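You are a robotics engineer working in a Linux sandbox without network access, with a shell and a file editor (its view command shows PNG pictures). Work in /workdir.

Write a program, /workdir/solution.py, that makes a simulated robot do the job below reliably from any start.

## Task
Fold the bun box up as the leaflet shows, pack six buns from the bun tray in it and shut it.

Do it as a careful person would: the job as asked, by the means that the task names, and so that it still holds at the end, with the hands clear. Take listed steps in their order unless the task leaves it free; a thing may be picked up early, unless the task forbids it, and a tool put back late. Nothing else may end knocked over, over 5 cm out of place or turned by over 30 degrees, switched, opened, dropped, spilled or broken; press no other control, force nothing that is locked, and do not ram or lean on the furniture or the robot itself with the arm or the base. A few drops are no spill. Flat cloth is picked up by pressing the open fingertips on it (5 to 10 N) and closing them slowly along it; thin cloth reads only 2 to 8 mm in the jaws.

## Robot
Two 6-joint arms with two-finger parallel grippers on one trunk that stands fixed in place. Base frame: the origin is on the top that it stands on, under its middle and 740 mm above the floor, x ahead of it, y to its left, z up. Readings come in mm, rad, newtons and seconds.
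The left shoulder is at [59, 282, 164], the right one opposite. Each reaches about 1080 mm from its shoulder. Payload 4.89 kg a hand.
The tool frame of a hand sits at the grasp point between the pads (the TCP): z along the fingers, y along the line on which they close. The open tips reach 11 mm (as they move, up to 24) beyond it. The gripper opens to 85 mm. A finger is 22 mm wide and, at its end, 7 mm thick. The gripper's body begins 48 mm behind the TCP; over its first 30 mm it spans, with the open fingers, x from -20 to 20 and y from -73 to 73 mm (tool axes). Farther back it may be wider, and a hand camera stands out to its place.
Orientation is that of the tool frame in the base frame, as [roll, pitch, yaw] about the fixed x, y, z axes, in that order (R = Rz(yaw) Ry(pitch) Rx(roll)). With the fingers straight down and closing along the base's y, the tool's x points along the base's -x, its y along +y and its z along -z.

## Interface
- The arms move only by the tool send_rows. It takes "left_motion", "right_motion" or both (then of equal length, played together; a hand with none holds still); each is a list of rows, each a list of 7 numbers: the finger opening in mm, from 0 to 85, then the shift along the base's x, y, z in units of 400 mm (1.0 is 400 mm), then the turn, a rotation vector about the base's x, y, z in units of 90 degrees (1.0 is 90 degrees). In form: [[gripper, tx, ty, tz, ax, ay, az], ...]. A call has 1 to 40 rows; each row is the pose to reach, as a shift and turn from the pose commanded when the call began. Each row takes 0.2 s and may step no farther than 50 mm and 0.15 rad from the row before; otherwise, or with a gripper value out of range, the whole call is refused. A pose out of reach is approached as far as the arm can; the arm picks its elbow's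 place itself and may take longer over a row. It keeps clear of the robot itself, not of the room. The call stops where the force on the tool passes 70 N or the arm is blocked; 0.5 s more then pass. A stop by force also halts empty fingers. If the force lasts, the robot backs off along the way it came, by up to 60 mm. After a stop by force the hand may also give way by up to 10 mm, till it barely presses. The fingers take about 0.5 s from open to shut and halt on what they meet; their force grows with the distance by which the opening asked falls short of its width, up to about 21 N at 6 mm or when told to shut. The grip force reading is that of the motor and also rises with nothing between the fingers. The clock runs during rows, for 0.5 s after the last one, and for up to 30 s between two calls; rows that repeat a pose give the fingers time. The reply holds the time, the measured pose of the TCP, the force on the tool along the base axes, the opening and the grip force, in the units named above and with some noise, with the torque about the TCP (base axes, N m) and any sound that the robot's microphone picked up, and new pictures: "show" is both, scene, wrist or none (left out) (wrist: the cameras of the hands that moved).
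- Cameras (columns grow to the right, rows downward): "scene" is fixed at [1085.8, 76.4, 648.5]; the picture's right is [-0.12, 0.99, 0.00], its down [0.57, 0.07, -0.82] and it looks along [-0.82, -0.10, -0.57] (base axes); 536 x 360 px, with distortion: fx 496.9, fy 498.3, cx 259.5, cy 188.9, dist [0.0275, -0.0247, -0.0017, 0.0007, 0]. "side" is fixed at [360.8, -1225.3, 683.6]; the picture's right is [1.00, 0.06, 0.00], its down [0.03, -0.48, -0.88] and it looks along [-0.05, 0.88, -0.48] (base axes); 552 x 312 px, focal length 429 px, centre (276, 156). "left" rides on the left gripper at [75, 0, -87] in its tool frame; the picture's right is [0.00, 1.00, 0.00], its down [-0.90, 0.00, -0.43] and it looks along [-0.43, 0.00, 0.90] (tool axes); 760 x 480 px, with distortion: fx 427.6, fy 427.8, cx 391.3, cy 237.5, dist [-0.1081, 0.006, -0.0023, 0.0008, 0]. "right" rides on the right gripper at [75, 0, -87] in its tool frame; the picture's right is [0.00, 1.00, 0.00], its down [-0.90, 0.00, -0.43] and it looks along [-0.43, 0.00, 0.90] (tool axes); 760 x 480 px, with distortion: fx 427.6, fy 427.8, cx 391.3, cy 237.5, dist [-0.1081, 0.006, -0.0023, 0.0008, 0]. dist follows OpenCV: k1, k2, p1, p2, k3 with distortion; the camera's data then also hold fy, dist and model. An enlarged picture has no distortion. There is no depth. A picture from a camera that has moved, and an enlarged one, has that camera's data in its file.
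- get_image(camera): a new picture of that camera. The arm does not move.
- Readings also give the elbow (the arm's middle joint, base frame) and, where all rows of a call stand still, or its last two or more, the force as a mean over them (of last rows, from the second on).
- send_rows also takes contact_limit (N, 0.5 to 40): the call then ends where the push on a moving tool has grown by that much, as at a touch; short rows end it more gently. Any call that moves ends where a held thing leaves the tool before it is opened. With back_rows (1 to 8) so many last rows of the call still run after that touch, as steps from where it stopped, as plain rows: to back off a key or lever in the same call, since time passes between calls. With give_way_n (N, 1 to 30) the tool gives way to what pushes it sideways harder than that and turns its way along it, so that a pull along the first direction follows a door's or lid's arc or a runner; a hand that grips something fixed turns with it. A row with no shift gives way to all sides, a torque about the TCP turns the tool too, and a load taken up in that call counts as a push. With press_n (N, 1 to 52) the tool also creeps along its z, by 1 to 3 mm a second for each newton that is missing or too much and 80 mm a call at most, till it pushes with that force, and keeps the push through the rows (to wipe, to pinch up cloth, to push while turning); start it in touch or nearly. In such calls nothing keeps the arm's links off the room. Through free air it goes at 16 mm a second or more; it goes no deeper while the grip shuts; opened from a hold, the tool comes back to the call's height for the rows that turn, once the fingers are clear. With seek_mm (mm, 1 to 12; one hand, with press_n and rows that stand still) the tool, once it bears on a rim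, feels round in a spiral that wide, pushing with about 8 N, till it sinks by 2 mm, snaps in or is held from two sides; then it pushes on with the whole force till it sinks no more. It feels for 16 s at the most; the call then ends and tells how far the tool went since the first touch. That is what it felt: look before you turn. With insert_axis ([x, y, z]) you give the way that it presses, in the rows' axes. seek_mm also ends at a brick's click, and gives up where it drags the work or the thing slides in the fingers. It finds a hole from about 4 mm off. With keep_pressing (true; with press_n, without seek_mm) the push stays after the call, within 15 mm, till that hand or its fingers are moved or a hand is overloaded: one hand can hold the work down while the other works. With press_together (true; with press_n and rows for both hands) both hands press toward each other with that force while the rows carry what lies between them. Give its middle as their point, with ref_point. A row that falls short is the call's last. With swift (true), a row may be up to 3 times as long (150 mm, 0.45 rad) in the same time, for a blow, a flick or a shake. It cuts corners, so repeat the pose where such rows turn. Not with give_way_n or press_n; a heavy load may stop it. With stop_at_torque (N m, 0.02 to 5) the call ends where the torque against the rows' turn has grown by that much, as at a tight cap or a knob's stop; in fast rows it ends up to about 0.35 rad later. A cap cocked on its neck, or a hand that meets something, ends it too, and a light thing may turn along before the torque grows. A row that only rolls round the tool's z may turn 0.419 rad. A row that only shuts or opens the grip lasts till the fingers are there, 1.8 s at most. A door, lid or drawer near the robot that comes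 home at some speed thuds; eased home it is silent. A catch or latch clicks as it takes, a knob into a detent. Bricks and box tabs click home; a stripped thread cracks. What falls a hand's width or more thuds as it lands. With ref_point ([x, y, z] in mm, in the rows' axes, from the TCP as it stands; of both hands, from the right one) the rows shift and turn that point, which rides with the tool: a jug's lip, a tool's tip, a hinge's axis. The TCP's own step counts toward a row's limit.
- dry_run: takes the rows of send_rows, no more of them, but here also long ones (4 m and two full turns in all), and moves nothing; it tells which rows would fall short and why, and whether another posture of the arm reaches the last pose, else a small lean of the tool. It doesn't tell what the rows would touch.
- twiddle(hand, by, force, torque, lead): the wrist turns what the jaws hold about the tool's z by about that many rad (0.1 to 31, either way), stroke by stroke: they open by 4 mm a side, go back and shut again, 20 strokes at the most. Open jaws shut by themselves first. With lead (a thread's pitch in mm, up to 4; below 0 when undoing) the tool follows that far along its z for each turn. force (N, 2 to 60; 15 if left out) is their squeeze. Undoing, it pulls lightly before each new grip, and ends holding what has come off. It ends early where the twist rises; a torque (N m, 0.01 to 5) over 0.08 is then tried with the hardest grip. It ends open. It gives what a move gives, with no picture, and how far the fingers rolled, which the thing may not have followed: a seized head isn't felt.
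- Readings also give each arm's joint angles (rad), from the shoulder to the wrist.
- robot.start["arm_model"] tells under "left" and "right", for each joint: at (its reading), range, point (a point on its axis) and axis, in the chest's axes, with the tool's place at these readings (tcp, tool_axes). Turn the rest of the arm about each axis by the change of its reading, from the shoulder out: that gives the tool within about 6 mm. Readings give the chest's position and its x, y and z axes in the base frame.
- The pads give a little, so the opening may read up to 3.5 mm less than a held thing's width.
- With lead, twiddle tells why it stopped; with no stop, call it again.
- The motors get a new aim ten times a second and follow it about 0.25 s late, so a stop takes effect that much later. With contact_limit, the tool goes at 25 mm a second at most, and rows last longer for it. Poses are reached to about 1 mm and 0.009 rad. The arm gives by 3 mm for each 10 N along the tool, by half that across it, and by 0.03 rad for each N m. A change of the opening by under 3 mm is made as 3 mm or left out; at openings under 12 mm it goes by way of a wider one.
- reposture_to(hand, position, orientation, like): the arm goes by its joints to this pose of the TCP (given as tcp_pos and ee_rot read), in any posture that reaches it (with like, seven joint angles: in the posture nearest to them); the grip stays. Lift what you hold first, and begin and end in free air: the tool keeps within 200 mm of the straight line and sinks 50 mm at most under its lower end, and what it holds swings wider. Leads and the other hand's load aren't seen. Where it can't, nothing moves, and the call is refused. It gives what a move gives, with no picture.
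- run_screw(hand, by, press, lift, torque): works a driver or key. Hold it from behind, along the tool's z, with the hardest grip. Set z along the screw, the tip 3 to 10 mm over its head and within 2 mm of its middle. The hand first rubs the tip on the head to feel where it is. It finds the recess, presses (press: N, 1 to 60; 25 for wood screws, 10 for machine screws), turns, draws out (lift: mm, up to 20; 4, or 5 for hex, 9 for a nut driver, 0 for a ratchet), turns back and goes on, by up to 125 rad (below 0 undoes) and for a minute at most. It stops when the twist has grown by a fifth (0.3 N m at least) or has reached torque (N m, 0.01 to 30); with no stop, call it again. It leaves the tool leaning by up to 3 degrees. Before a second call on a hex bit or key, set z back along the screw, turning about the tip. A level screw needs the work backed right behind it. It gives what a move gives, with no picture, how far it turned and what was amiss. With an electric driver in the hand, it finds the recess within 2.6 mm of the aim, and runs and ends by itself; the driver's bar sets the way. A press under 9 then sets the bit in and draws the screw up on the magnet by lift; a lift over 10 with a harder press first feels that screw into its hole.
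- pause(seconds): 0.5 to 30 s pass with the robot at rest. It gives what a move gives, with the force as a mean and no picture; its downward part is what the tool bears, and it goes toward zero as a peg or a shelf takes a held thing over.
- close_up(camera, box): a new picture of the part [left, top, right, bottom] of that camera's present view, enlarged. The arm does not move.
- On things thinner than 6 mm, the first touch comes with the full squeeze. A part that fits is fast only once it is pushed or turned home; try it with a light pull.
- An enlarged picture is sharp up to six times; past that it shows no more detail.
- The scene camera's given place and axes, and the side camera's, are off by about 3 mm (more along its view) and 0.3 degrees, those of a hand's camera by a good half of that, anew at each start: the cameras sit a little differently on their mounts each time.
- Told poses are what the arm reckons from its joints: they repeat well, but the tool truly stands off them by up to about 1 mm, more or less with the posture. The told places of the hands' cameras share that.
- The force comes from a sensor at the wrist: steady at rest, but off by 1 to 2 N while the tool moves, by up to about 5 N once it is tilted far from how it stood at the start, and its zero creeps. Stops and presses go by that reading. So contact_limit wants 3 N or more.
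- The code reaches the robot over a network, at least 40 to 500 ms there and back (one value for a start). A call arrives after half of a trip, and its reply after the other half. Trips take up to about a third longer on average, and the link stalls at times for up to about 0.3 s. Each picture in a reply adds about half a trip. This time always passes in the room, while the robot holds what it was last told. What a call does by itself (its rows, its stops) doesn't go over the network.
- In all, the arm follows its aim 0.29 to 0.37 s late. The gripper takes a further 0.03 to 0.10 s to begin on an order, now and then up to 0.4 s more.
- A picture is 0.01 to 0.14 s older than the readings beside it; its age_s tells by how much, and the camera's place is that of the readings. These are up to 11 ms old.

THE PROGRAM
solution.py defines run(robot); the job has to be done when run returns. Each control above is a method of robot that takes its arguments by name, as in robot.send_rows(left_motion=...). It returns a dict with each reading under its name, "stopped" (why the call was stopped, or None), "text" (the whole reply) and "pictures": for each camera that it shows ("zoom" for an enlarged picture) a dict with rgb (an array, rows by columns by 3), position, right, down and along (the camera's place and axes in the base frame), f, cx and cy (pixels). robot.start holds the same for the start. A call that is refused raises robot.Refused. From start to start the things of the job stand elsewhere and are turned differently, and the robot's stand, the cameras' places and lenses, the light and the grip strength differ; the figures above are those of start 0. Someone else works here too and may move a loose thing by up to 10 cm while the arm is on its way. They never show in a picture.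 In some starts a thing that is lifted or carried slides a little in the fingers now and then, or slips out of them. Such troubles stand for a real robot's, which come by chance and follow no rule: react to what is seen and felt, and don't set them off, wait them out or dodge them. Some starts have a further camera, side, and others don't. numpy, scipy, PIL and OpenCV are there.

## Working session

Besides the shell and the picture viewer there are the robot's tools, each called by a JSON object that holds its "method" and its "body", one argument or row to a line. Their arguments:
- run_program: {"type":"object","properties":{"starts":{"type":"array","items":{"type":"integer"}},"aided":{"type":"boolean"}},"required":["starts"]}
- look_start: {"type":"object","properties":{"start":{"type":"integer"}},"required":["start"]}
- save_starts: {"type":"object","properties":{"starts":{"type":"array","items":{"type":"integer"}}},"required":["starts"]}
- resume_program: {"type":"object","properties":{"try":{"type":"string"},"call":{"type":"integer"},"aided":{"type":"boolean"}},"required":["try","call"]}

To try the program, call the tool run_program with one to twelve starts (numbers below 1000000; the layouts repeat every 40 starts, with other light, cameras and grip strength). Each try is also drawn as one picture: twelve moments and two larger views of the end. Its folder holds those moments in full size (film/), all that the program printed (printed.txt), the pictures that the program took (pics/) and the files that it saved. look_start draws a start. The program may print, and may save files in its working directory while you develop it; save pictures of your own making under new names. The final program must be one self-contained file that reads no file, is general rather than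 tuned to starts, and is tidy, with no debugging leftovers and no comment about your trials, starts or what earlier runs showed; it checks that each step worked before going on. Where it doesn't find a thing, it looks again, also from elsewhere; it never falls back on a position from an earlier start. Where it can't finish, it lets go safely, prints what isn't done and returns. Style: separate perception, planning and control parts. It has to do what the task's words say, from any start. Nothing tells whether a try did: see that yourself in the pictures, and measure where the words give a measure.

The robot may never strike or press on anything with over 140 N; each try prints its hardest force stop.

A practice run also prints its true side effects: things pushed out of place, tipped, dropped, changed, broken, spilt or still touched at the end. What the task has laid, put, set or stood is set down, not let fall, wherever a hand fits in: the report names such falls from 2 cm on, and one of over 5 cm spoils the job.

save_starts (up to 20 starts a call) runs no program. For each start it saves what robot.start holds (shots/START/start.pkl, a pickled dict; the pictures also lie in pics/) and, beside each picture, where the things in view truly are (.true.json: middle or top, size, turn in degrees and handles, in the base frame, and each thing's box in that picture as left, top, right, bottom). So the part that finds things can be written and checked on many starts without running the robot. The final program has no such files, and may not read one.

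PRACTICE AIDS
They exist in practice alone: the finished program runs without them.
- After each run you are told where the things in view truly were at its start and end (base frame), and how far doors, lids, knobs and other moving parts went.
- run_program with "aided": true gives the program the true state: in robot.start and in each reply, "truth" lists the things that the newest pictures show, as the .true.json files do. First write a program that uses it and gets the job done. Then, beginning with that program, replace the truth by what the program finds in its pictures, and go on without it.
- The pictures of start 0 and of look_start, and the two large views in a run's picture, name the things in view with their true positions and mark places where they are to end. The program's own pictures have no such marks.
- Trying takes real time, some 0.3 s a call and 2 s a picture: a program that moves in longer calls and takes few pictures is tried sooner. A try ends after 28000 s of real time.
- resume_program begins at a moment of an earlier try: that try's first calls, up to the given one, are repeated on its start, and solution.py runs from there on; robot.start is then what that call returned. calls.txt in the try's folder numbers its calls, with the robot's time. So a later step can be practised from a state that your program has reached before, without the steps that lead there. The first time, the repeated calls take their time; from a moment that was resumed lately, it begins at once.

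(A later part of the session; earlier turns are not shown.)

{"method": "run_program", "body": {
  "starts": [401,434,402,403,404,406,413,415,420,423,427,431]
}}

```text
start 401: the program ran to its end; ended at 1826 s after 756 calls; force stops 0; side effects: none; picture: runs/066_start401/film.png
truly, at the start (base frame, mm): bun box middle [35.0, -210.0, 2.0], turned 32.0 degrees; bun middle [234.0, 199.0, 18.0], turned -121.0 degrees; bun box inside top [34.0, -208.0, 3.0], turned 32.0 degrees; bun middle [225.0, -2.0, 18.0], turned 38.0 degrees; bun middle [269.0, 77.0, 18.0], turned 172.0 degrees; bun middle [146.0, 42.0, 18.0], turned -29.0 degrees; bun middle [312.0, 156.0, 18.0], turned -54.0 degrees; bun middle [190.0, 121.0, 18.0], turned 105.0 degrees
truly, at the end (base frame, mm): bun box middle [547.0, 261.0, 2.0], turned 166.0 degrees; bun middle [594.0, 217.0, 17.0], turned -51.0 degrees; bun box inside top [547.0, 259.0, 3.0], turned 166.0 degrees; bun middle [482.0, 244.0, 17.0], turned -157.0 degrees; bun middle [537.0, 229.0, 17.0], turned 152.0 degrees; bun middle [609.0, 271.0, 17.0], turned 71.0 degrees; bun middle [496.0, 298.0, 17.0], turned 32.0 degrees; bun middle [553.0, 280.0, 17.0], turned -104.0 degrees; bun box left lid wing middle [636.0, 234.0, 32.0], turned to 94.1 degrees (shut 90.0, open 0.0); bun box left side middle [643.0, 236.0, 27.0], turned to 89.8 degrees (shut 90.0, open 0.0); bun box left front ear middle [632.0, 312.0, 27.0], turned to 89.6 degrees (shut 90.0, open 0.0); bun box wall top middle [565.0, 330.0, 53.0], turned to 81.3 degrees (shut 90.0, open 0.0); bun box lid middle [545.0, 254.0, 51.0], turned to 93.5 degrees (shut 90.0, open 0.0); bun box left back ear middle [598.0, 175.0, 27.0], turned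 to 89.5 degrees (shut 90.0, open 0.0); bun box lid flap middle [563.0, 322.0, 29.0], turned to 86.2 degrees (shut 90.0, open 0.0); bun box inner wall middle [564.0, 326.0, 28.0], turned to 97.8 degrees (shut 90.0, open 0.0)
truly, parts that move: bun box right front ear turns from 90 (shut) to 0 (open) degrees: -0 at the start, -69.2 to 149 on the way, 89.6 at the end; bun box right back ear turns from 90 (shut) to 0 (open) degrees: 0 at the start, -69.2 to 146.5 on the way, 89.5 at the end; bun box back wall turns from 90 (shut) to 0 (open) degrees: -0 at the start, -0.4 to 90.5 on the way, 87.6 at the end; bun box right side turns from 90 (shut) to 0 (open) degrees: 0 at the start, 0 to 158 on the way, 90 at the end; bun box right lid wing turns from 90 (shut) to 0 (open) degrees: 0 at the start, 0 to 155 on the way, 92.4 at the end; bun box lid turns from 90 (shut) to 0 (open) degrees: 0 at the start, 0 to 93.5 on the way, 93.5 at the end; bun box left back ear turns from 90 (shut) to 0 (open) degrees: 0 at the start, -66.3 to 147 on the way, 89.5 at the end; bun box lid flap turns from 90 (shut) to 0 (open) degrees: 0 at the start, 0 to 112.7 on the way, 86.2 at the end

start 434: the program ran to its end; ended at 1359 s after 687 calls; force stops 0; side effects: none; picture: runs/066_start434/film.png
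truly, at the start (base frame, mm): bun box middle [126.0, -254.0, 2.0], turned 45.0 degrees; bun middle [301.0, -52.0, 18.0], turned 37.0 degrees; bun box inside top [125.0, -253.0, 3.0], turned 45.0 degrees; bun middle [385.0, 131.0, 18.0], turned -164.0 degrees; bun middle [441.0, 61.0, 18.0], turned 129.0 degrees; bun middle [315.0, 74.0, 18.0], turned -30.0 degrees; bun middle [244.0, 18.0, 18.0], turned 104.0 degrees; bun middle [371.0, 4.0, 18.0], turned -97.0 degrees; bun tray middle [343.0, 39.0, 6.0], turned 129.0 degrees
truly, at the end (base frame, mm): bun box middle [-323.0, -195.0, 2.0], turned -129.0 degrees; bun middle [-262.0, -171.0, 17.0], turned -130.0 degrees; bun box inside top [-321.0, -196.0, 3.0], turned -129.0 degrees; bun middle [-336.0, -262.0, 17.0], turned -37.0 degrees; bun middle [-297.0, -216.0, 17.0], turned 171.0 degrees; bun middle [-305.0, -135.0, 17.0], turned 118.0 degrees; bun middle [-380.0, -227.0, 17.0], turned 37.0 degrees; bun middle [-342.0, -181.0, 17.0], turned -32.0 degrees; bun tray middle [343.0, 39.0, 6.0], turned 129.0 degrees
truly, parts that move: bun box right front ear turns from 90 (shut) to 0 (open) degrees: -0 at the start, -66.5 to 144.1 on the way, 89.6 at the end; bun box inner wall turns from 90 (shut) to 0 (open) degrees: -0 at the start, -0 to 109.2 on the way, 92.6 at the end; bun box lid turns from 90 (shut) to 0 (open) degrees: -0 at the start, -0.1 to 92.7 on the way, 92.7 at the end; bun box back wall turns from 90 (shut) to 0 (open) degrees: -0 at the start, -0.2 to 90.5 on the way, 87.5 at the end; bun box left lid wing turns from 90 (shut) to 0 (open) degrees: 0 at the start, 0 to 155.2 on the way, 92.3 at the end; bun box lid flap turns from 90 (shut) to 0 (open) degrees: 0 at the start, 0 to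 107.4 on the way, 87 at the end; bun box left back ear turns from 90 (shut) to 0 (open) degrees: 0 at the start, -67.3 to 143.7 on the way, 89.5 at the end; bun box right lid wing turns from 90 (shut) to 0 (open) degrees: 0 at the start, 0 to 154.4 on the way, 92 at the end

start 402: the program ran to its end; ended at 1267 s after 571 calls; force stops 0; side effects: none; picture: runs/066_start402/film.png
truly, at the start (base frame, mm): bun box middle [398.0, -159.0, 2.0], turned 87.0 degrees; bun middle [301.0, 208.0, 18.0], turned 84.0 degrees; bun box inside top [396.0, -159.0, 3.0], turned 87.0 degrees; bun middle [221.0, 249.0, 18.0], turned -50.0 degrees; bun middle [422.0, 247.0, 18.0], turned 151.0 degrees; bun middle [342.0, 288.0, 18.0], turned 17.0 degrees; bun middle [381.0, 167.0, 18.0], turned -142.0 degrees; bun middle [263.0, 329.0, 18.0], turned -117.0 degrees; bun box right front ear middle [504.0, -39.0, 2.0], turned to -0.0 degrees (shut 90.0, open 0.0); bun box inner wall middle [555.0, -166.0, 2.0], turned to -0.0 degrees (shut 90.0, open 0.0); bun box wall top middle [527.0, -165.0, 2.0], turned to -0.0 degrees (shut 90.0, open 0.0); bun box front wall middle [498.0, -163.0, 2.0], turned to -0.0 degrees (shut 90.0, open 0.0); bun box right side middle [404.0, -34.0, 2.0], turned to 0.0 degrees (shut 90.0, open 0.0); bun box left front ear middle [492.0, -288.0, 2.0], turned to -0.0 degrees (shut 90.0, open 0.0); bun tray middle [322.0, 248.0, 6.0], turned -117.0 degrees; bun box right back ear middle [305.0, -30.0, 2.0], turned to 0.0 degrees (shut 90.0, open 0.0)
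truly, at the end (base frame, mm): bun box middle [402.0, -69.0, 2.0], turned 69.0 degrees; bun middle [346.0, -114.0, 17.0], turned -149.0 degrees; bun box inside top [401.0, -69.0, 3.0], turned 69.0 degrees; bun middle [391.0, -4.0, 17.0], turned 76.0 degrees; bun middle [370.0, -59.0, 17.0], turned 145.0 degrees; bun middle [403.0, -137.0, 17.0], turned -51.0 degrees; bun middle [449.0, -26.0, 17.0], turned 35.0 degrees; bun middle [428.0, -80.0, 17.0], turned -154.0 degrees; bun box wall top middle [468.0, -95.0, 53.0], turned to 82.6 degrees (shut 90.0, open 0.0); bun box right front ear middle [494.0, -30.0, 27.0], turned to 89.6 degrees (shut 90.0, open 0.0); bun box front wall middle [472.0, -96.0, 27.0], turned to 89.5 degrees (shut 90.0, open 0.0); bun box inner wall middle [465.0, -94.0, 28.0], turned to 96.6 degrees (shut 90.0, open 0.0); bun box lid flap middle [461.0, -92.0, 29.0], turned to 86.3 degrees (shut 90.0, open 0.0); bun box lid middle [396.0, -67.0, 51.0], turned to 93.4 degrees (shut 90.0, open 0.0); bun box right lid wing middle [432.0, 20.0, 32.0], turned to 92.3 degrees (shut 90.0, open 0.0); bun box right side middle [438.0, 23.0, 27.0], turned to 89.9 degrees (shut 90.0, open 0.0)
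truly, parts that move: bun box right front ear turns from 90 (shut) to 0 (open) degrees: -0 at the start, -65.9 to 146.1 on the way, 89.6 at the end; bun box inner wall turns from 90 (shut) to 0 (open) degrees: -0 at the start, -0.1 to 107.2 on the way, 96.6 at the end; bun box wall top turns from 90 (shut) to 0 (open) degrees: -0 at the start, -0 to 97.5 on the way, 82.6 at the end; bun box front wall turns from 90 (shut) to 0 (open) degrees: -0 at the start, -0 to 90.5 on the way, 89.5 at the end; bun box right side turns from 90 (shut) to 0 (open) degrees: 0 at the start, 0 to 156.9 on the way, 89.9 at the end; bun box left front ear turns from 90 (shut) to 0 (open) degrees: -0 at the start, -69.6 to 143.3 on the way, 89.6 at the end; bun box right back ear turns from 90 (shut) to 0 (open) degrees: 0 at the start, -65.8 to 144.1 on the way, 89.5 at the end; bun box back wall turns from 90 (shut) to 0 (open) degrees: -0 at the start, -0.1 to 90.5 on the way, 87.6 at the end

start 403: the program ran to its end; ended at 1152 s after 617 calls; force stops 0; side effects: none; picture: runs/066_start403/film.png
truly, at the start (base frame, mm): bun box middle [81.0, -184.0, 2.0], turned 24.0 degrees; bun middle [475.0, 178.0, 18.0], turned 156.0 degrees; bun box inside top [81.0, -182.0, 3.0], turned 24.0 degrees; bun middle [393.0, 215.0, 18.0], turned -137.0 degrees; bun middle [438.0, 96.0, 18.0], turned -70.0 degrees; bun middle [356.0, 133.0, 18.0], turned -3.0 degrees; bun middle [400.0, 14.0, 18.0], turned 64.0 degrees; bun middle [318.0, 52.0, 18.0], turned 131.0 degrees; bun tray middle [397.0, 115.0, 6.0], turned 156.0 degrees; bun box right front ear middle [235.0, -226.0, 2.0], turned to -0.0 degrees (shut 90.0, open 0.0); spelt name plate middle [718.0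, 619.0, 28.0], turned 45.0 degrees
truly, at the end (base frame, mm): bun box middle [246.0, -121.0, 2.0], turned -140.0 degrees; bun middle [311.0, -109.0, 17.0], turned -71.0 degrees; bun box inside top [247.0, -122.0, 3.0], turned -140.0 degrees; bun middle [221.0, -182.0, 17.0], turned 59.0 degrees; bun middle [266.0, -147.0, 17.0], turned -18.0 degrees; bun middle [271.0, -63.0, 17.0], turned -90.0 degrees; bun middle [182.0, -136.0, 17.0], turned -158.0 degrees; bun middle [226.0, -98.0, 17.0], turned 152.0 degrees; bun box left back ear middle [345.0, -130.0, 27.0], turned to 89.4 degrees (shut 90.0, open 0.0); bun box left lid wing middle [320.0, -64.0, 32.0], turned to 93.2 degrees (shut 90.0, open 0.0); bun box left side middle [322.0, -57.0, 27.0], turned to 89.7 degrees (shut 90.0, open 0.0); bun box back wall middle [294.0, -178.0, 27.0], turned to 87.6 degrees (shut 90.0, open 0.0); bun box lid middle [250.0, -126.0, 51.0], turned to 93.4 degrees (shut 90.0, open 0.0); bun tray middle [397.0, 115.0, 6.0], turned 156.0 degrees; bun box right back ear middle [237.0, -220.0, 27.0], turned to 89.5 degrees (shut 90.0, open 0.0); bun box wall top middle [200.0, -66.0, 53.0], turned to 86.8 degrees (shut 90.0, open 0.0)
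truly, parts that move: bun box right front ear turns from 90 (shut) to 0 (open) degrees: -0 at the start, -67.5 to 143.1 on the way, 89.6 at the end; bun box right side turns from 90 (shut) to 0 (open) degrees: 0 at the start, 0 to 157.5 on the way, 90.1 at the end; bun box right back ear turns from 90 (shut) to 0 (open) degrees: 0 at the start, -67.5 to 144.2 on the way, 89.5 at the end; bun box back wall turns from 90 (shut) to 0 (open) degrees: -0 at the start, -0.6 to 90.5 on the way, 87.6 at the end; bun box left side turns from 90 (shut) to 0 (open) degrees: 0 at the start, 0 to 157.6 on the way, 89.7 at the end; bun box front wall turns from 90 (shut) to 0 (open) degrees: -0 at the start, -0 to 90.5 on the way, 89.4 at the end; bun box left back ear turns from 90 (shut) to 0 (open) degrees: 0 at the start, -67.9 to 142.9 on the way, 89.4 at the end; bun box wall top turns from 90 (shut) to 0 (open) degrees: -0 at the start, -0.7 to 97.6 on the way, 86.8 at the end

start 404: the program ran to its end; ended at 1077 s after 564 calls; force stops 0; side effects: none; picture: runs/066_start404/film.png
truly, at the start (base frame, mm): bun box middle [113.0, -94.0, 2.0], turned 51.0 degrees; bun middle [335.0, 164.0, 18.0], turned -114.0 degrees; bun box inside top [112.0, -93.0, 3.0], turned 51.0 degrees; bun middle [500.0, 92.0, 18.0], turned 154.0 degrees; bun middle [299.0, 81.0, 18.0], turned -47.0 degrees; bun middle [464.0, 9.0, 18.0], turned -139.0 degrees; bun middle [381.0, 45.0, 18.0], turned 87.0 degrees; bun middle [417.0, 128.0, 18.0], turned 20.0 degrees; bun tray middle [399.0, 87.0, 6.0], turned -114.0 degrees; bun box right front ear middle [269.0, -60.0, 2.0], turned to -0.0 degrees (shut 90.0, open 0.0); bun box inner wall middle [235.0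, -193.0, 2.0], turned to -0.0 degrees (shut 90.0, open 0.0)
truly, at the end (base frame, mm): bun box middle [143.0, -92.0, 2.0], turned -103.0 degrees; bun middle [188.0, -48.0, 17.0], turned -152.0 degrees; bun middle [161.0, -160.0, 17.0], turned 107.0 degrees; bun middle [174.0, -104.0, 17.0], turned -128.0 degrees; bun middle [130.0, -32.0, 17.0], turned -125.0 degrees; bun middle [104.0, -148.0, 17.0], turned 38.0 degrees; bun middle [116.0, -89.0, 17.0], turned 169.0 degrees; bun tray middle [399.0, 87.0, 6.0], turned -114.0 degrees
truly, parts that move: bun box right front ear turns from 90 (shut) to 0 (open) degrees: -0 at the start, -67.3 to 145 on the way, 89.6 at the end; bun box inner wall turns from 90 (shut) to 0 (open) degrees: -0 at the start, -0 to 109 on the way, 93.3 at the end; bun box right side turns from 90 (shut) to 0 (open) degrees: 0 at the start, 0 to 157.4 on the way, 90.2 at the end; bun box wall top turns from 90 (shut) to 0 (open) degrees: -0 at the start, -0 to 97.1 on the way, 85.9 at the end; bun box front wall turns from 90 (shut) to 0 (open) degrees: -0 at the start, -0 to 90.5 on the way, 89.5 at the end; bun box back wall turns from 90 (shut) to 0 (open) degrees: -0 at the start, -0.4 to 90.5 on the way, 87.6 at the end; bun box left side turns from 90 (shut) to 0 (open) degrees: 0 at the start, 0 to 156.9 on the way, 90.1 at the end; bun box right back ear turns from 90 (shut) to 0 (open) degrees: 0 at the start, -67.3 to 146.9 on the way, 89.5 at the end

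start 406: the program ran to its end; ended at 1158 s after 578 calls; force stops 0; side effects: none; picture: runs/066_start406/film.png
truly, at the start (base frame, mm): bun box middle [335.0, -95.0, 2.0], turned 91.0 degrees; bun middle [320.0, 281.0, 18.0], turned -164.0 degrees; bun box inside top [334.0, -95.0, 3.0], turned 91.0 degrees; bun middle [261.0, 168.0, 18.0], turned 129.0 degrees; bun middle [148.0, 226.0, 18.0], turned -72.0 degrees; bun middle [234.0, 254.0, 18.0], turned 62.0 degrees; bun middle [347.0, 195.0, 18.0], turned -97.0 degrees; bun middle [176.0, 140.0, 18.0], turned -5.0 degrees; bun box right front ear middle [433.0, 32.0, 2.0], turned to -0.0 degrees (shut 90.0, open 0.0); bun box wall top middle [464.0, -92.0, 2.0], turned to -0.0 degrees (shut 90.0, open 0.0); bun box inner wall middle [492.0, -92.0, 2.0], turned to -0.0 degrees (shut 90.0, open 0.0); bun box front wall middle [435.0, -93.0, 2.0], turned to -0.0 degrees (shut 90.0, open 0.0); bun box right side middle [333.0, 29.0, 2.0], turned to 0.0 degrees (shut 90.0, open 0.0); bun box left front ear middle [438.0, -217.0, 2.0], turned to -0.0 degrees (shut 90.0, open 0.0); bun box right back ear middle [233.0, 27.0, 2.0], turned to 0.0 degrees (shut 90.0, open 0.0); bun box back wall middle [236.0, -97.0, 2.0], turned to -0.0 degrees (shut 90.0, open 0.0)
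truly, at the end (base frame, mm): bun box middle [381.0, -65.0, 2.0], turned 92.0 degrees; bun middle [351.0, -123.0, 17.0], turned 175.0 degrees; bun box inside top [379.0, -65.0, 3.0], turned 92.0 degrees; bun middle [348.0, -6.0, 17.0], turned 116.0 degrees; bun middle [348.0, -65.0, 17.0], turned 166.0 degrees; bun middle [409.0, -121.0, 17.0], turned 152.0 degrees; bun middle [405.0, -6.0, 17.0], turned 18.0 degrees; bun middle [407.0, -63.0, 17.0], turned -118.0 degrees; bun box wall top middle [452.0, -63.0, 53.0], turned to 84.1 degrees (shut 90.0, open 0.0); bun box right front ear middle [450.0, 7.0, 27.0], turned to 89.6 degrees (shut 90.0, open 0.0); bun box lid middle [373.0, -65.0, 52.0], turned to 92.6 degrees (shut 90.0, open 0.0); bun box lid flap middle [443.0, -63.0, 31.0], turned to 87.1 degrees (shut 90.0, open 0.0); bun box inner wall middle [448.0, -63.0, 28.0], turned to 95.1 degrees (shut 90.0, open 0.0); bun box front wall middle [455.0, -63.0, 27.0], turned to 89.5 degrees (shut 90.0, open 0.0); bun box right lid wing middle [374.0, 28.0, 33.0], turned to 92.0 degrees (shut 90.0, open 0.0); bun box right side middle [378.0, 34.0, 27.0], turned to 89.7 degrees (shut 90.0, open 0.0)
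truly, parts that move: bun box right front ear turns from 90 (shut) to 0 (open) degrees: -0 at the start, -68.3 to 140.6 on the way, 89.6 at the end; bun box wall top turns from 90 (shut) to 0 (open) degrees: -0 at the start, -0 to 97.1 on the way, 84.1 at the end; bun box inner wall turns from 90 (shut) to 0 (open) degrees: -0 at the start, -0 to 108.5 on the way, 95.1 at the end; bun box front wall turns from 90 (shut) to 0 (open) degrees: -0 at the start, -0.1 to 90.4 on the way, 89.5 at the end; bun box right side turns from 90 (shut) to 0 (open) degrees: 0 at the start, 0 to 157.7 on the way, 89.7 at the end; bun box left front ear turns from 90 (shut) to 0 (open) degrees: -0 at the start, -69.3 to 144 on the way, 89.6 at the end; bun box right back ear turns from 90 (shut) to 0 (open) degrees: 0 at the start, -68.3 to 143.2 on the way, 89.4 at the end; bun box back wall turns from 90 (shut) to 0 (open) degrees: -0 at the start, -0.1 to 90.5 on the way, 87.5 at the end

start 413: the program ran to its end; ended at 1468 s after 706 calls; force stops 0; side effects: none; picture: runs/066_start413/film.png
truly, at the start (base frame, mm): bun box middle [89.0, -204.0, 2.0], turned 61.0 degrees; bun middle [387.0, 114.0, 18.0], turned -48.0 degrees; bun box inside top [87.0, -203.0, 3.0], turned 61.0 degrees; bun middle [335.0, -2.0, 18.0], turned 19.0 degrees; bun middle [419.0, 30.0, 18.0], turned -115.0 degrees; bun middle [503.0, 61.0, 18.0], turned 111.0 degrees; bun middle [303.0, 82.0, 18.0], turned 86.0 degrees; bun middle [471.0, 146.0, 18.0], turned 178.0 degrees; spelt name plate middle [753.0, 583.0, 28.0], turned 45.0 degrees; bun tray middle [403.0, 72.0, 6.0], turned 111.0 degrees; wheat name plate middle [714.0, 622.0, 28.0], turned 45.0 degrees
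truly, at the end (base frame, mm): bun box middle [-253.0, -241.0, 2.0], turned -58.0 degrees; bun middle [-257.0, -175.0, 17.0], turned -37.0 degrees; bun box inside top [-251.0, -240.0, 3.0], turned -58.0 degrees; bun middle [-195.0, -272.0, 17.0], turned 11.0 degrees; bun middle [-225.0, -224.0, 17.0], turned 173.0 degrees; bun middle [-305.0, -206.0, 17.0], turned -119.0 degrees; bun middle [-245.0, -304.0, 17.0], turned 36.0 degrees; bun middle [-275.0, -256.0, 17.0], turned 92.0 degrees; spelt name plate middle [753.0, 583.0, 28.0], turned 45.0 degrees; bun tray middle [403.0, 72.0, 6.0], turned 111.0 degrees
truly, parts that move: bun box inner wall turns from 90 (shut) to 0 (open) degrees: -0 at the start, -0 to 108.8 on the way, 96.3 at the end; bun box wall top turns from 90 (shut) to 0 (open) degrees: -0 at the start, -0 to 97.4 on the way, 82.9 at the end; bun box right front ear turns from 90 (shut) to 0 (open) degrees: -0 at the start, -67.2 to 142 on the way, 89.6 at the end; bun box front wall turns from 90 (shut) to 0 (open) degrees: -0 at the start, -0 to 90.4 on the way, 89.5 at the end; bun box left lid wing turns from 90 (shut) to 0 (open) degrees: 0 at the start, 0 to 154.3 on the way, 91.9 at the end; bun box lid flap turns from 90 (shut) to 0 (open) degrees: 0 at the start, 0 to 110.1 on the way, 86.6 at the end; bun box lid turns from 90 (shut) to 0 (open) degrees: 0 at the start, -0.3 to 93.1 on the way, 93.1 at the end; bun box left back ear turns from 90 (shut) to 0 (open) degrees: 0 at the start, -70.2 to 146.4 on the way, 89.5 at the end

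start 415: the program ran to its end; ended at 332 s after 109 calls; force stops 0; side effects: none; picture: runs/066_start415/film.png
truly, at the start (base frame, mm): bun box middle [67.0, -194.0, 2.0], turned 72.0 degrees; bun middle [360.0, 0.0, 18.0], turned 93.0 degrees; bun box inside top [65.0, -194.0, 3.0], turned 72.0 degrees; bun middle [255.0, 172.0, 18.0], turned -108.0 degrees; bun middle [352.0, 90.0, 18.0], turned -41.0 degrees; bun middle [270.0, -8.0, 18.0], turned 160.0 degrees; bun middle [263.0, 82.0, 18.0], turned 26.0 degrees; bun middle [345.0, 179.0, 18.0], turned -175.0 degrees; bun tray middle [308.0, 86.0, 6.0], turned -175.0 degrees
truly, at the end (base frame, mm): bun box middle [67.0, -194.0, 2.0], turned 72.0 degrees; bun middle [360.0, 0.0, 18.0], turned 93.0 degrees; bun box inside top [65.0, -194.0, 3.0], turned 72.0 degrees; bun middle [255.0, 172.0, 18.0], turned -108.0 degrees; bun middle [352.0, 90.0, 18.0], turned -41.0 degrees; bun middle [270.0, -8.0, 18.0], turned 160.0 degrees; bun middle [263.0, 82.0, 18.0], turned 26.0 degrees; bun middle [345.0, 179.0, 18.0], turned -175.0 degrees; bun tray middle [308.0, 86.0, 6.0], turned -175.0 degrees
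truly, parts that move: bun box right front ear turns from 90 (shut) to 0 (open) degrees: -0 at the start, -0 to -0 on the way, -0 at the end; bun box inner wall turns from 90 (shut) to 0 (open) degrees: -0 at the start, -0 to -0 on the way, -0 at the end; bun box back wall turns from 90 (shut) to 0 (open) degrees: -0 at the start, -0 to -0 on the way, -0 at the end; bun box left side turns from 90 (shut) to 0 (open) degrees: 0 at the start, 0 to 0 on the way, 0 at the end; bun box right side turns from 90 (shut) to 0 (open) degrees: 0 at the start, 0 to 0 on the way, 0 at the end; bun box front wall turns from 90 (shut) to 0 (open) degrees: -0 at the start, -0 to -0 on the way, -0 at the end; bun box left back ear turns from 90 (shut) to 0 (open) degrees: 0 at the start, 0 to 0 on the way, 0 at the end; bun box right back ear turns from 90 (shut) to 0 (open) degrees: 0 at the start, 0 to 0 on the way, 0 at the end

start 420: the program ran to its end; ended at 1495 s after 655 calls; force stops 0; side effects: none; picture: runs/066_start420/film.png
truly, at the start (base frame, mm): bun box middle [110.0, -238.0, 2.0], turned 41.0 degrees; bun middle [222.0, -23.0, 18.0], turned 147.0 degrees; bun box inside top [109.0, -237.0, 3.0], turned 41.0 degrees; bun middle [335.0, 143.0, 18.0], turned 172.0 degrees; bun middle [323.0, 54.0, 18.0], turned -54.0 degrees; bun middle [234.0, 66.0, 18.0], turned 13.0 degrees; bun middle [312.0, -35.0, 18.0], turned 80.0 degrees; bun middle [246.0, 155.0, 18.0], turned -121.0 degrees; bun tray middle [279.0, 60.0, 6.0], turned 172.0 degrees
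truly, at the end (base frame, mm): bun box middle [-262.0, -250.0, 2.0], turned -59.0 degrees; bun middle [-262.0, -183.0, 17.0], turned -18.0 degrees; bun box inside top [-260.0, -249.0, 3.0], turned -59.0 degrees; bun middle [-204.0, -282.0, 17.0], turned -106.0 degrees; bun middle [-230.0, -232.0, 17.0], turned 18.0 degrees; bun middle [-310.0, -213.0, 17.0], turned 120.0 degrees; bun middle [-252.0, -313.0, 17.0], turned -175.0 degrees; bun middle [-281.0, -262.0, 17.0], turned 54.0 degrees; bun tray middle [279.0, 60.0, 6.0], turned 172.0 degrees
truly, parts that move: bun box right front ear turns from 90 (shut) to 0 (open) degrees: -0 at the start, -65.6 to 147.4 on the way, 89.6 at the end; bun box inner wall turns from 90 (shut) to 0 (open) degrees: -0 at the start, -0 to 108.5 on the way, 97.9 at the end; bun box back wall turns from 90 (shut) to 0 (open) degrees: -0 at the start, -0.4 to 90.5 on the way, 87.6 at the end; bun box left side turns from 90 (shut) to 0 (open) degrees: 0 at the start, 0 to 156.2 on the way, 89.7 at the end; bun box front wall turns from 90 (shut) to 0 (open) degrees: -0 at the start, -0 to 90.5 on the way, 89.5 at the end; bun box right side turns from 90 (shut) to 0 (open) degrees: 0 at the start, 0 to 156.8 on the way, 90.3 at the end; bun box left back ear turns from 90 (shut) to 0 (open) degrees: 0 at the start, -63.7 to 146.2 on the way, 89.4 at the end; bun box right back ear turns from 90 (shut) to 0 (open) degrees: 0 at the start, -65.5 to 146.3 on the way, 89.5 at the end

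start 423: the program ran to its end; ended at 1251 s after 563 calls; force stops 0; side effects: none; picture: runs/066_start423/film.png
truly, at the start (base frame, mm): bun box middle [248.0, -155.0, 2.0], turned 15.0 degrees; bun middle [554.0, 142.0, 18.0], turned 144.0 degrees; bun box inside top [248.0, -153.0, 3.0], turned 15.0 degrees; bun middle [504.0, 67.0, 18.0], turned -149.0 degrees; bun middle [480.0, 192.0, 18.0], turned 10.0 degrees; bun middle [429.0, 117.0, 18.0], turned 77.0 degrees; bun middle [405.0, 242.0, 18.0], turned -124.0 degrees; bun middle [355.0, 168.0, 18.0], turned -57.0 degrees; bun box right front ear middle [394.0, -219.0, 2.0], turned to -0.0 degrees (shut 90.0, open 0.0); bun box right side middle [369.0, -123.0, 2.0], turned to 0.0 degrees (shut 90.0, open 0.0); bun tray middle [455.0, 155.0, 6.0], turned -124.0 degrees; bun box right back ear middle [343.0, -27.0, 2.0], turned to 0.0 degrees (shut 90.0, open 0.0); bun box front wall middle [274.0, -251.0, 2.0], turned to -0.0 degrees (shut 90.0, open 0.0); bun box wall top middle [281.0, -279.0, 2.0], turned to -0.0 degrees (shut 90.0, open 0.0); bun box inner wall middle [289.0, -306.0, 2.0], turned to -0.0 degrees (shut 90.0, open 0.0)
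truly, at the end (base frame, mm): bun box middle [347.0, -95.0, 2.0], turned 61.0 degrees; bun middle [290.0, -129.0, 17.0], turned 47.0 degrees; bun box inside top [345.0, -94.0, 3.0], turned 61.0 degrees; bun middle [345.0, -26.0, 17.0], turned 65.0 degrees; bun middle [320.0, -79.0, 17.0], turned -100.0 degrees; bun middle [343.0, -156.0, 17.0], turned 129.0 degrees; bun middle [398.0, -55.0, 17.0], turned -62.0 degrees; bun middle [370.0, -107.0, 17.0], turned -169.0 degrees; bun box wall top middle [409.0, -130.0, 53.0], turned to 83.6 degrees (shut 90.0, open 0.0); bun box front wall middle [412.0, -131.0, 27.0], turned to 89.5 degrees (shut 90.0, open 0.0); bun box lid flap middle [401.0, -126.0, 31.0], turned to 87.2 degrees (shut 90.0, open 0.0); bun box right front ear middle [443.0, -69.0, 27.0], turned to 89.6 degrees (shut 90.0, open 0.0); bun box inner wall middle [405.0, -128.0, 28.0], turned to 95.5 degrees (shut 90.0, open 0.0); bun box left front ear middle [375.0, -191.0, 27.0], turned to 89.6 degrees (shut 90.0, open 0.0); bun box lid middle [341.0, -92.0, 52.0], turned to 92.5 degrees (shut 90.0, open 0.0); bun box right lid wing middle [389.0, -11.0, 33.0], turned to 92.0 degrees (shut 90.0, open 0.0)
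truly, parts that move: bun box right front ear turns from 90 (shut) to 0 (open) degrees: -0 at the start, -68.3 to 145.9 on the way, 89.6 at the end; bun box right side turns from 90 (shut) to 0 (open) degrees: 0 at the start, 0 to 157.7 on the way, 90.2 at the end; bun box right back ear turns from 90 (shut) to 0 (open) degrees: 0 at the start, -68.2 to 145.3 on the way, 89.5 at the end; bun box front wall turns from 90 (shut) to 0 (open) degrees: -0 at the start, -0.1 to 90.5 on the way, 89.5 at the end; bun box wall top turns from 90 (shut) to 0 (open) degrees: -0 at the start, -0 to 97.8 on the way, 83.6 at the end; bun box inner wall turns from 90 (shut) to 0 (open) degrees: -0 at the start, -0 to 109.7 on the way, 95.5 at the end; bun box right lid wing turns from 90 (shut) to 0 (open) degrees: 0 at the start, 0 to 154.3 on the way, 92 at the end; bun box back wall turns from 90 (shut) to 0 (open) degrees: -0 at the start, -0.2 to 90.5 on the way, 87.5 at the end

start 427: the program ran to its end; ended at 1110 s after 594 calls; force stops 0; side effects: none; picture: runs/066_start427/film.png
truly, at the start (base frame, mm): bun box middle [159.0, -59.0, 2.0], turned 34.0 degrees; bun middle [367.0, 136.0, 18.0], turned 21.0 degrees; bun box inside top [158.0, -57.0, 3.0], turned 34.0 degrees; bun middle [415.0, 254.0, 18.0], turned -46.0 degrees; bun middle [497.0, 290.0, 18.0], turned -180.0 degrees; bun middle [533.0, 207.0, 18.0], turned 113.0 degrees; bun middle [332.0, 219.0, 18.0], turned 88.0 degrees; bun middle [450.0, 172.0, 18.0], turned -113.0 degrees; bun box right front ear middle [318.0, -71.0, 2.0], turned to -0.0 degrees (shut 90.0, open 0.0); bun tray middle [432.0, 213.0, 6.0], turned 113.0 degrees; rye starter jar middle [697.0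, 781.0, 49.0], turned 45.0 degrees; bun box right side middle [262.0, 12.0, 2.0], turned to 0.0 degrees (shut 90.0, open 0.0)
truly, at the end (base frame, mm): bun box middle [201.0, -128.0, 2.0], turned -22.0 degrees; bun middle [160.0, -75.0, 17.0], turned 39.0 degrees; bun box inside top [201.0, -126.0, 3.0], turned -22.0 degrees; bun middle [268.0, -118.0, 17.0], turned 81.0 degrees; bun middle [214.0, -96.0, 17.0], turned -150.0 degrees; bun middle [138.0, -129.0, 17.0], turned -68.0 degrees; bun middle [246.0, -172.0, 17.0], turned 75.0 degrees; bun middle [191.0, -150.0, 17.0], turned 143.0 degrees; bun box right back ear middle [292.0, -88.0, 27.0], turned to 89.5 degrees (shut 90.0, open 0.0); bun box right lid wing middle [289.0, -159.0, 32.0], turned to 92.3 degrees (shut 90.0, open 0.0); bun box right side middle [293.0, -165.0, 27.0], turned to 89.9 degrees (shut 90.0, open 0.0); bun tray middle [432.0, 213.0, 6.0], turned 113.0 degrees; bun box back wall middle [229.0, -58.0, 27.0], turned to 87.6 degrees (shut 90.0, open 0.0)
truly, parts that move: bun box right front ear turns from 90 (shut) to 0 (open) degrees: -0 at the start, -68.1 to 141.4 on the way, 89.6 at the end; bun box right side turns from 90 (shut) to 0 (open) degrees: 0 at the start, 0 to 157.6 on the way, 89.9 at the end; bun box inner wall turns from 90 (shut) to 0 (open) degrees: -0 at the start, -0.3 to 108.7 on the way, 98.3 at the end; bun box wall top turns from 90 (shut) to 0 (open) degrees: -0 at the start, -0.4 to 97 on the way, 80.8 at the end; bun box front wall turns from 90 (shut) to 0 (open) degrees: -0 at the start, -0 to 90.1 on the way, 89.5 at the end; bun box right back ear turns from 90 (shut) to 0 (open) degrees: 0 at the start, -68 to 143.6 on the way, 89.5 at the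 end; bun box right lid wing turns from 90 (shut) to 0 (open) degrees: 0 at the start, 0 to 154.9 on the way, 92.3 at the end; bun box back wall turns from 90 (shut) to 0 (open) degrees: -0 at the start, -0.4 to 90.5 on the way, 87.6 at the end

start 431: the program ran to its end; ended at 1440 s after 676 calls; force stops 0; side effects: none; picture: runs/066_start431/film.png
truly, at the start (base frame, mm): bun box middle [178.0, -215.0, 2.0], turned 44.0 degrees; bun middle [357.0, 11.0, 18.0], turned 74.0 degrees; bun box inside top [177.0, -214.0, 3.0], turned 44.0 degrees; bun middle [312.0, 207.0, 18.0], turned -127.0 degrees; bun middle [291.0, 120.0, 18.0], turned 7.0 degrees; bun middle [400.0, 186.0, 18.0], turned 166.0 degrees; bun middle [378.0, 98.0, 18.0], turned -60.0 degrees; bun middle [270.0, 32.0, 18.0], turned 141.0 degrees; bun box right front ear middle [337.0, -202.0, 2.0], turned to -0.0 degrees (shut 90.0, open 0.0); bun tray middle [335.0, 109.0, 6.0], turned 166.0 degrees
truly, at the end (base frame, mm): bun box middle [221.0, -189.0, 2.0], turned 38.0 degrees; bun middle [156.0, -199.0, 17.0], turned -68.0 degrees; bun box inside top [220.0, -188.0, 3.0], turned 38.0 degrees; bun middle [247.0, -127.0, 17.0], turned 28.0 degrees; bun middle [200.0, -164.0, 17.0], turned -98.0 degrees; bun middle [194.0, -247.0, 17.0], turned -45.0 degrees; bun middle [281.0, -175.0, 17.0], turned -91.0 degrees; bun middle [235.0, -210.0, 17.0], turned 166.0 degrees; bun box right front ear middle [319.0, -202.0, 27.0], turned to 89.6 degrees (shut 90.0, open 0.0); bun tray middle [335.0, 109.0, 6.0], turned 166.0 degrees; bun box wall top middle [265.0, -245.0, 53.0], turned to 85.1 degrees (shut 90.0, open 0.0); bun box right lid wing middle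 [292.0, -128.0, 33.0], turned to 92.3 degrees (shut 90.0, open 0.0); bun box right side middle [299.0, -128.0, 27.0], turned to 90.3 degrees (shut 90.0, open 0.0); bun box front wall middle [267.0, -248.0, 27.0], turned to 89.5 degrees (shut 90.0, open 0.0); bun box lid flap middle [259.0, -239.0, 31.0], turned to 87.1 degrees (shut 90.0, open 0.0); bun box inner wall middle [262.0, -242.0, 28.0], turned to 94.1 degrees (shut 90.0, open 0.0)
truly, parts that move: bun box right front ear turns from 90 (shut) to 0 (open) degrees: -0 at the start, -65.7 to 142.1 on the way, 89.6 at the end; bun box right side turns from 90 (shut) to 0 (open) degrees: 0 at the start, 0 to 156.9 on the way, 90.3 at the end; bun box inner wall turns from 90 (shut) to 0 (open) degrees: -0 at the start, -0 to 109.4 on the way, 94.1 at the end; bun box wall top turns from 90 (shut) to 0 (open) degrees: -0 at the start, -0 to 97.3 on the way, 85.1 at the end; bun box front wall turns from 90 (shut) to 0 (open) degrees: -0 at the start, -0 to 90.3 on the way, 89.5 at the end; bun box back wall turns from 90 (shut) to 0 (open) degrees: -0 at the start, -0.4 to 90.5 on the way, 87.5 at the end; bun box lid turns from 90 (shut) to 0 (open) degrees: -0 at the start, -0.1 to 92.5 on the way, 92.5 at the end; bun box right back ear turns from 90 (shut) to 0 (open) degrees: 0 at the start, -65.6 to 147.5 on the way, 89.5 at the end
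```

```bash
cd /workdir; ./sum 066 | cut -c1-1000; grep -h -A0 "INJECT\|AJAR" runs/066_*/log.txt | sed 's/np.float64//g' | cut -c1-80 | paste -sd' ' | cut -c1-3500
```

```text
== start401 [756|1826|2706] END LEAF@19 >l rwL >l lwR [injected.]@131 lwR >r rbeR >r rfeL >r lfeL >r lbeR frL [injected.]@322 frR >l rwiL >l flR [injected.]@438 flR >l lwiR [injected.]@511 lwiL baR@540 buLx5@563 >l buR@662 liL@685 LEAF@727
== start402 [571|1266|1835] END lwR rwL lfeL rbeL rfeL lbeR frR [injected.]@163 frR flR rwiL lwiR [DRY right hand would fall short: row 4, 5, 6, 7, 8, 9, 10, 11, 12 (row 4: arm would meet r]@266 [arm would meet robot's body (right hand).]@266 >l lwiR [injected.]@302 lwiR baL@330 buL@353 [a finger came down on something.]@360 >l buL@388 [bun has been moved.]@391 buL@405 [bun has been moved.]@408 buLx4@422 buRx2@490 liL@533
== start403 [617|1152|1929] END >r lwR >r rwR rfeR >r lbeR >r rbeR >r lfeR >r frR [injected.]@253 frR rwiL >r lwiR [injected.]@354 lwiR >r flR >r baR@446 buRx6@469 liR@579
== start404 [564|1077|1709] END >r lwR >r rwL rfeR >r lfeR rbeR >r lbeR >r frR [injected.]@231 frR >r flR lwiL >r rwiR baL@382 buRx6@403 >r liR@527
== start406 [578|1158|1763] END lwR rwL lfeL rbeL rfeL >l lbeR frL [injected.]@170 frL flR lwiR [injected.]@249 lwiR rwiL [injected.]@303 >l rwiL >l baR@367 buLx3@388 [jaws did not get bun.]@431 buLx2@446 buRx2@484 >l liL@542
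== start413 [706|1468|2503] END >l rwL [DRY right hand would fall short: row 31, 32, 33 (row 31: arm would meet robot's body; shor]@37 [DRY right hand would fall short: row 39, 40 (row 39: arm would meet robot's body; short by]x5@38 [controller refuses every way.]@42 rwL >l lwR >l rfeL >l lfeR >l rbeL >l lbeL >l frR [injected.]@303 frR >l flR [injected.]@376 flR rwiL >l lwiR [injected.]@468 lwiR >l baR@510 >r buRx6@548 >r liR@670
== start415 [109|332|828] END >l [box does not look as it should.]@18 >l [box does not look as it should.]@34 >l [box does not look as it should.]@48 >l [box does not look as it should.]@62 >l [box does not look as it should.]@76 >l [box does not look as it should.]@90 >l [Giving up: box does not look as it should]@104
== start420 [655|1495|2446] END >l rwL >l lwR >l [DRY left hand would fall short: row 17, 18, 19 (row 17: arm would meet other arm; short by]@98 lbeR >l rbeL >r lfeL >r rfeR >r frR [injected.]@273 frR flR >r lwiL >r rwiR >r baR@432 >r buRx3@470 [bun has been moved.]@507 buRx4@527 >r liR@617
== start423 [563|1251|1960] END rwL lwR rfeR lbeR rbeL >r lfeR frR [injected.]@175 frR >l lwiR [injected.]@242 rwiL lwiR >l flR [injected.]@325 flR >l baR@368 >l buRx6@406 >l liR@527
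== start427 [594|1110|1840] END rwL >l lwR rfeL >l rbeL >l lbeR lfeR frR [injected.]@192 frL rwiL [injected.]@249 rwiL >l lwiR >l flR >r [DRY left hand would fall short: row 29, 30, 31 (row 29: arm would meet other arm; short by]@356 [DRY left hand would fall short: row 19, 20, 21 (row 19: arm would meet other arm; short by]@361 baL@374 >r buR@410 [a finger came down on something.]@417 buRx6@437 >r liR@558
== start431 [676|1440|2332] END >r lwR [injected.]@50 lwR >r rwR >r lfeR >r lbeL >r rbeR >r rfeL >r frL [injected.]@299 frL flR >r lwiR >r rwiR >l baR@462 >l buRx5@498 [bun has been moved.]@570 buRx2@590 >r liR@640
== start434 [687|1359|2092] END LEAF@19 rwL >l lwR >l lbeR rfeL >l rbeL >l lfeR >l frR [injected.]@262 frR flL >r lwiL [injected.]@354 lwiL rwiR >r baR@425 >r buRx2@461 [jaws did not get bun.]@489 buRx5@510 >r liR@614 LEAF@656
[124|308|527] INJECT ((-1.0), (-0.0), (-0.0), 50) 18 -- [148|383|772] AJAR 1.7 0 -- [315|824|1361] INJECT ((-0.0), (-1.0), (-0.0), 106) 21.84448111590802 -- [339|892|1483] AJAR 2.3 0 -- [431|1105|1780] INJECT ((0.0), (1.0), (0.0), 42) 45 -- [455|1158|1877] AJAR 16.9 4.7 -- [503|1270|2048] INJECT ((-1.0), (-0.0), (-0.0), 44) 45 -- [530|1322|2130] AJAR 26.0 0 -- [155|398|704] INJECT ((-0.0), (-1.0), (-0.0), 106) 19.935209301869246 -- [180|457|804] AJAR 1.0 0 -- [295|711|1148] INJECT ((-1.0), (-0.0), (-0.0), 44) 30 [295|711|1148] AJAR 6.4 0 -- [317|755|1213] AJAR 8.4 6.0 -- [245|469|944] INJECT ((-0.0), (-1.0), (-0.0), 106) 15.633077507134246 -- [270|518|1039] AJAR 0.2 0 -- [344|649|1218] INJECT ((-1.0), (-0.0), (-0.0), 44) 45 -- [373|704|1305] AJAR 17.3 4.5 -- [224|442|822] INJECT ((-0.0), (-1.0), (-0.0), 106) 15.960192146899583 -- [246|487|901] AJAR 1.2 0 -- [162|360|679] INJECT ((-0.0), (-1.0), (-0.0), 106) 13.732988987140844 -- [187|407|756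] AJAR 0.6 0 -- [242|509|917] INJECT ((-1.0), (-0.0), (-0.0), 44) 30 -- [266|560|1005] AJAR 8.1 6.1 -- [293|620|1082] INJECT ((1.0), (0.0), (0.0), 44) 18 -- [335|703|1187] AJAR 0.5 0 -- [56|131|519] AJAR 2.6 0 -- [295|645|1297] INJECT ((-0.0), (-1.0), (-0.0), 106) 17.9238216276719 -- [318|692|1382] AJAR 1.9 0 -- [369|785|1526] INJECT ((0.0), (1.0), (0.0), 42) 45 -- [395|844|1615] AJAR 15.6 5.0 -- [461|982|1842] INJECT ((-1.0), (-0.0), (-0.0), 44) 70 -- [485|1024|1920] AJAR 38.0 0 -- [266|587|1127] INJECT ((-0.0), (-1.0), (-0.0), 106) 22.46146914581072 -- [290|649|1222] AJAR 1.3 0 -- [168|422|790] INJECT ((-0.0), (-1.0), (-0.0), 106) 21.762043689021727 -- [190|477|890] AJAR 1.5 0 -- [235|567|1027] INJECT ((-1.0), (-0.0), (-0.0), 44) 18 -- [282|678|1192] AJAR 0.2 0 -- [318|758|1295] INJECT ((0.0), (1.0), (0.0), 42) 70 -- [346|824|1377] AJAR 25.4 0 -- [184|354|747] INJECT ((-0.0), (-1.0), (-0.0), 106) 26.37734056086044 -- [209|408|844] AJAR 1.4 0 -- [242|465|940] INJECT ((1.0), (0.0), (0.0), 44) 18 -- [264|510|1013] AJAR 0.7 0 -- [43|89|315] INJECT ((-1.0), (-0.0), (-0.0), 50) 30 -- [67|162|471] AJAR 7.4 6.1 -- [291|650|1195] INJECT ((-0.0), (-1.0), (-0.0), 106) 11.734095815166551 -- [316|714|1292] AJAR 1.6 0 -- [255|488|885] INJECT ((-0.0), (-1.0), (-0.0), 106) 23.114627386165825 -- [277|547|999] AJAR 0.4 0 -- [347|668|1166] INJECT ((-1.0), (-0.0), (-0.0), 44) 45 -- [369|719|1254] AJAR 16.9 4.6
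```

```bash
cd /workdir && ./lg 066_start415 0 120 | cut -c1-260 | head -70
```

```text
3 glances l 4 [417.4 184.5 266.4] F [-0.9,1.0,0.0] g 85.1 0.1 
4 glances r 4 [530.4 -206.9 297.5] F [1.4,-0.1,-0.3] g 85.1 0.0 
7 glances l 5 [321.3 162.1 354.7] F [0.1,1.9,-0.2] g 85.1 0.1 
8 glances r 5 [433.8 -185.5 386.5] F [2.4,0.8,0.1] g 85.1 0.1 
11 look4 fit [68.4 -194.4 71.8] share 0.86 sd 2.1 1.6s {}
11 TRAY [310. 86. 4.] [76. 80. 83. 83. 83. 84.] None None
11 LEAFLET [-247.7 71.2 30.6] 0.6 31.1s
11 EDGE [272.1 -271.5 45.1] 161.4 18.0s
11 PLANNED 13 True cost 1875 161s
11 CARRY left Drag 0 [68.4 -194.4 71.8] [18.4 -294.4 71.8]
13 travel r 24 [-534.9 -269.9 330.] F [-0.5,-0.7,-0.6] g 85.1 0.1 
15 travel l 21 [-0.5 30.5 124.8] F [-0.3,1.5,-0.1] g 60.4 0.1 
18 look5 fit [65.4 -203.2 72.1] share 0.71 sd 11.0 0.1s {}
18 Trying again: the box does not look as it should.
19 grip l 3 [-0.4 30.5 124.8] F [0.0,1.3,-0.1] g 72.4 0.1 
22 look6 fit [65.3 -203.2 72.1] share 0.72 sd 11.0 0.2s {}
24 travel l 6 [43.4 13.5 240.] F [-0.3,-0.2,0.5] g 85.1 0.0 
26 travel r 5 [-635.7 -335.8 329.6] F [-0.2,0.0,-0.5] g 85.1 0.0 
29 look7 fit [67.9 -196.8 71.9] share 0.91 sd 2.6 0.1s {}
29 PLANNED 13 True cost 1836 48s
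29 CARRY left Drag 0 [67.9 -196.8 71.9] [42.9 -246.8 71.9]
31 travel l 13 [0. 30.8 125.3] F [0.2,0.4,0.6] g 60.4 0.1 
34 look8 fit [65.5 -203.2 72.] share 0.68 sd 11.0 0.3s {}
34 Trying again: the box does not look as it should.
35 grip l 3 [0. 30.8 125.3] F [0.0,0.7,0.3] g 72.4 0.0 
38 look9 fit [65.2 -203.3 72.] share 0.67 sd 11.0 0.2s {}
40 travel l 5 [9.1 43.7 239.7] F [-0.5,0.4,0.1] g 85.1 0.0 
43 look10 fit [69.9 -195.9 71.7] share 0.91 sd 2.6 0.2s {}
43 PLANNED 13 True cost 1834 30s
43 CARRY left Drag 0 [69.9 -195.9 71.7] [219.9 -245.9 71.7]
45 travel l 13 [0. 29.7 124.8] F [-1.3,0.6,0.5] g 60.4 0.1 
48 look11 fit [65.7 -203.2 72.2] share 0.73 sd 11.0 0.1s {}
48 Trying again: the box does not look as it should.
49 grip l 3 [0.1 29.8 124.9] F [-1.5,0.7,0.5] g 72.4 0.1 
52 look12 fit [65.6 -203.3 72.2] share 0.73 sd 11.0 0.2s {}
54 travel l 6 [43.1 14.7 239.9] F [-0.2,0.7,0.0] g 85.1 0.2 
57 look13 fit [67.9 -196.8 71.9] share 0.92 sd 2.6 0.2s {}
57 PLANNED 13 True cost 1841 53s
57 CARRY left Drag 0 [67.9 -196.8 71.9] [142.9 -221.8 71.9]
59 travel l 13 [-0.6 29.4 125.2] F [0.0,0.8,1.0] g 60.4 0.0 
62 look14 fit [65.7 -203.2 72.] share 0.65 sd 11.0 0.1s {}
62 Trying again: the box does not look as it should.
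63 grip l 3 [-0.5 29.4 125.2] F [0.0,0.6,0.9] g 72.4 0.1 
66 look15 fit [65.4 -203.2 72.] share 0.65 sd 11.0 0.2s {}
66 look15 fit [65.3 -203.2 72.] share 0.65 sd 11.0 0.2s {}
68 travel l 5 [9.9 44.8 239.8] F [-0.1,0.9,-0.5] g 85.1 0.1 
71 look16 fit [69.8 -195.7 71.7] share 0.91 sd 2.6 0.4s {}
71 PLANNED 13 True cost 1870 44s
71 CARRY left Drag 0 [69.8 -195.7 71.7] [19.8 -270.7 71.7]
73 travel l 5 [-0.6 29.8 125.1] F [0.1,0.6,0.9] g 60.4 0.0 
76 look17 fit [65.5 -203.1 72.] share 0.64 sd 11.0 0.2s {}
76 look17 fit [65.1 -203.2 72.] share 0.64 sd 11.0 0.1s {}
76 Trying again: the box does not look as it should.
77 grip l 3 [-0.6 29.8 125.2] F [0.3,1.0,0.6] g 72.4 0.1 
80 look18 fit [65.4 -203.2 72.] share 0.64 sd 11.0 0.1s {}
80 look18 fit [65.1 -203.2 72.] share 0.64 sd 11.0 0.2s {}
82 travel l 5 [9.3 43.5 240.1] F [-0.9,0.1,-0.4] g 85.1 0.1 
85 look19 fit [69.7 -195.8 71.7] share 0.90 sd 2.6 0.1s {}
85 PLANNED 13 True cost 1770 53s
85 CARRY left Drag 0 [69.7 -195.8 71.7] [194.7 -245.8 71.7]
87 travel l 13 [-0.3 30.1 125.2] F [0.1,0.5,0.2] g 60.4 0.1 
90 look20 fit [65.8 -203.1 72.1] share 0.73 sd 11.0 0.1s {}
90 Trying again: the box does not look as it should.
91 grip l 3 [-0.3 30.1 125.3] F [-0.1,0.9,0.1] g 72.4 0.2 
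94 look21 fit [65.7 -203.2 72.2] share 0.73 sd 11.0 0.1s {}
96 travel l 6 [43.3 13.9 239.6] F [-0.8,0.3,0.2] g 85.1 0.1 
99 look22 fit [67.6 -197. 71.9] share 0.91 sd 2.6 0.1s {}
99 PLANNED 13 True cost 1830 57s
99 CARRY left Drag 0 [67.6 -197. 71.9] [17.6 -247. 71.9]
101 travel l 13 [-0.3 30. 125.] F [-0.7,1.1,0.5] g 60.4 0.1 
```

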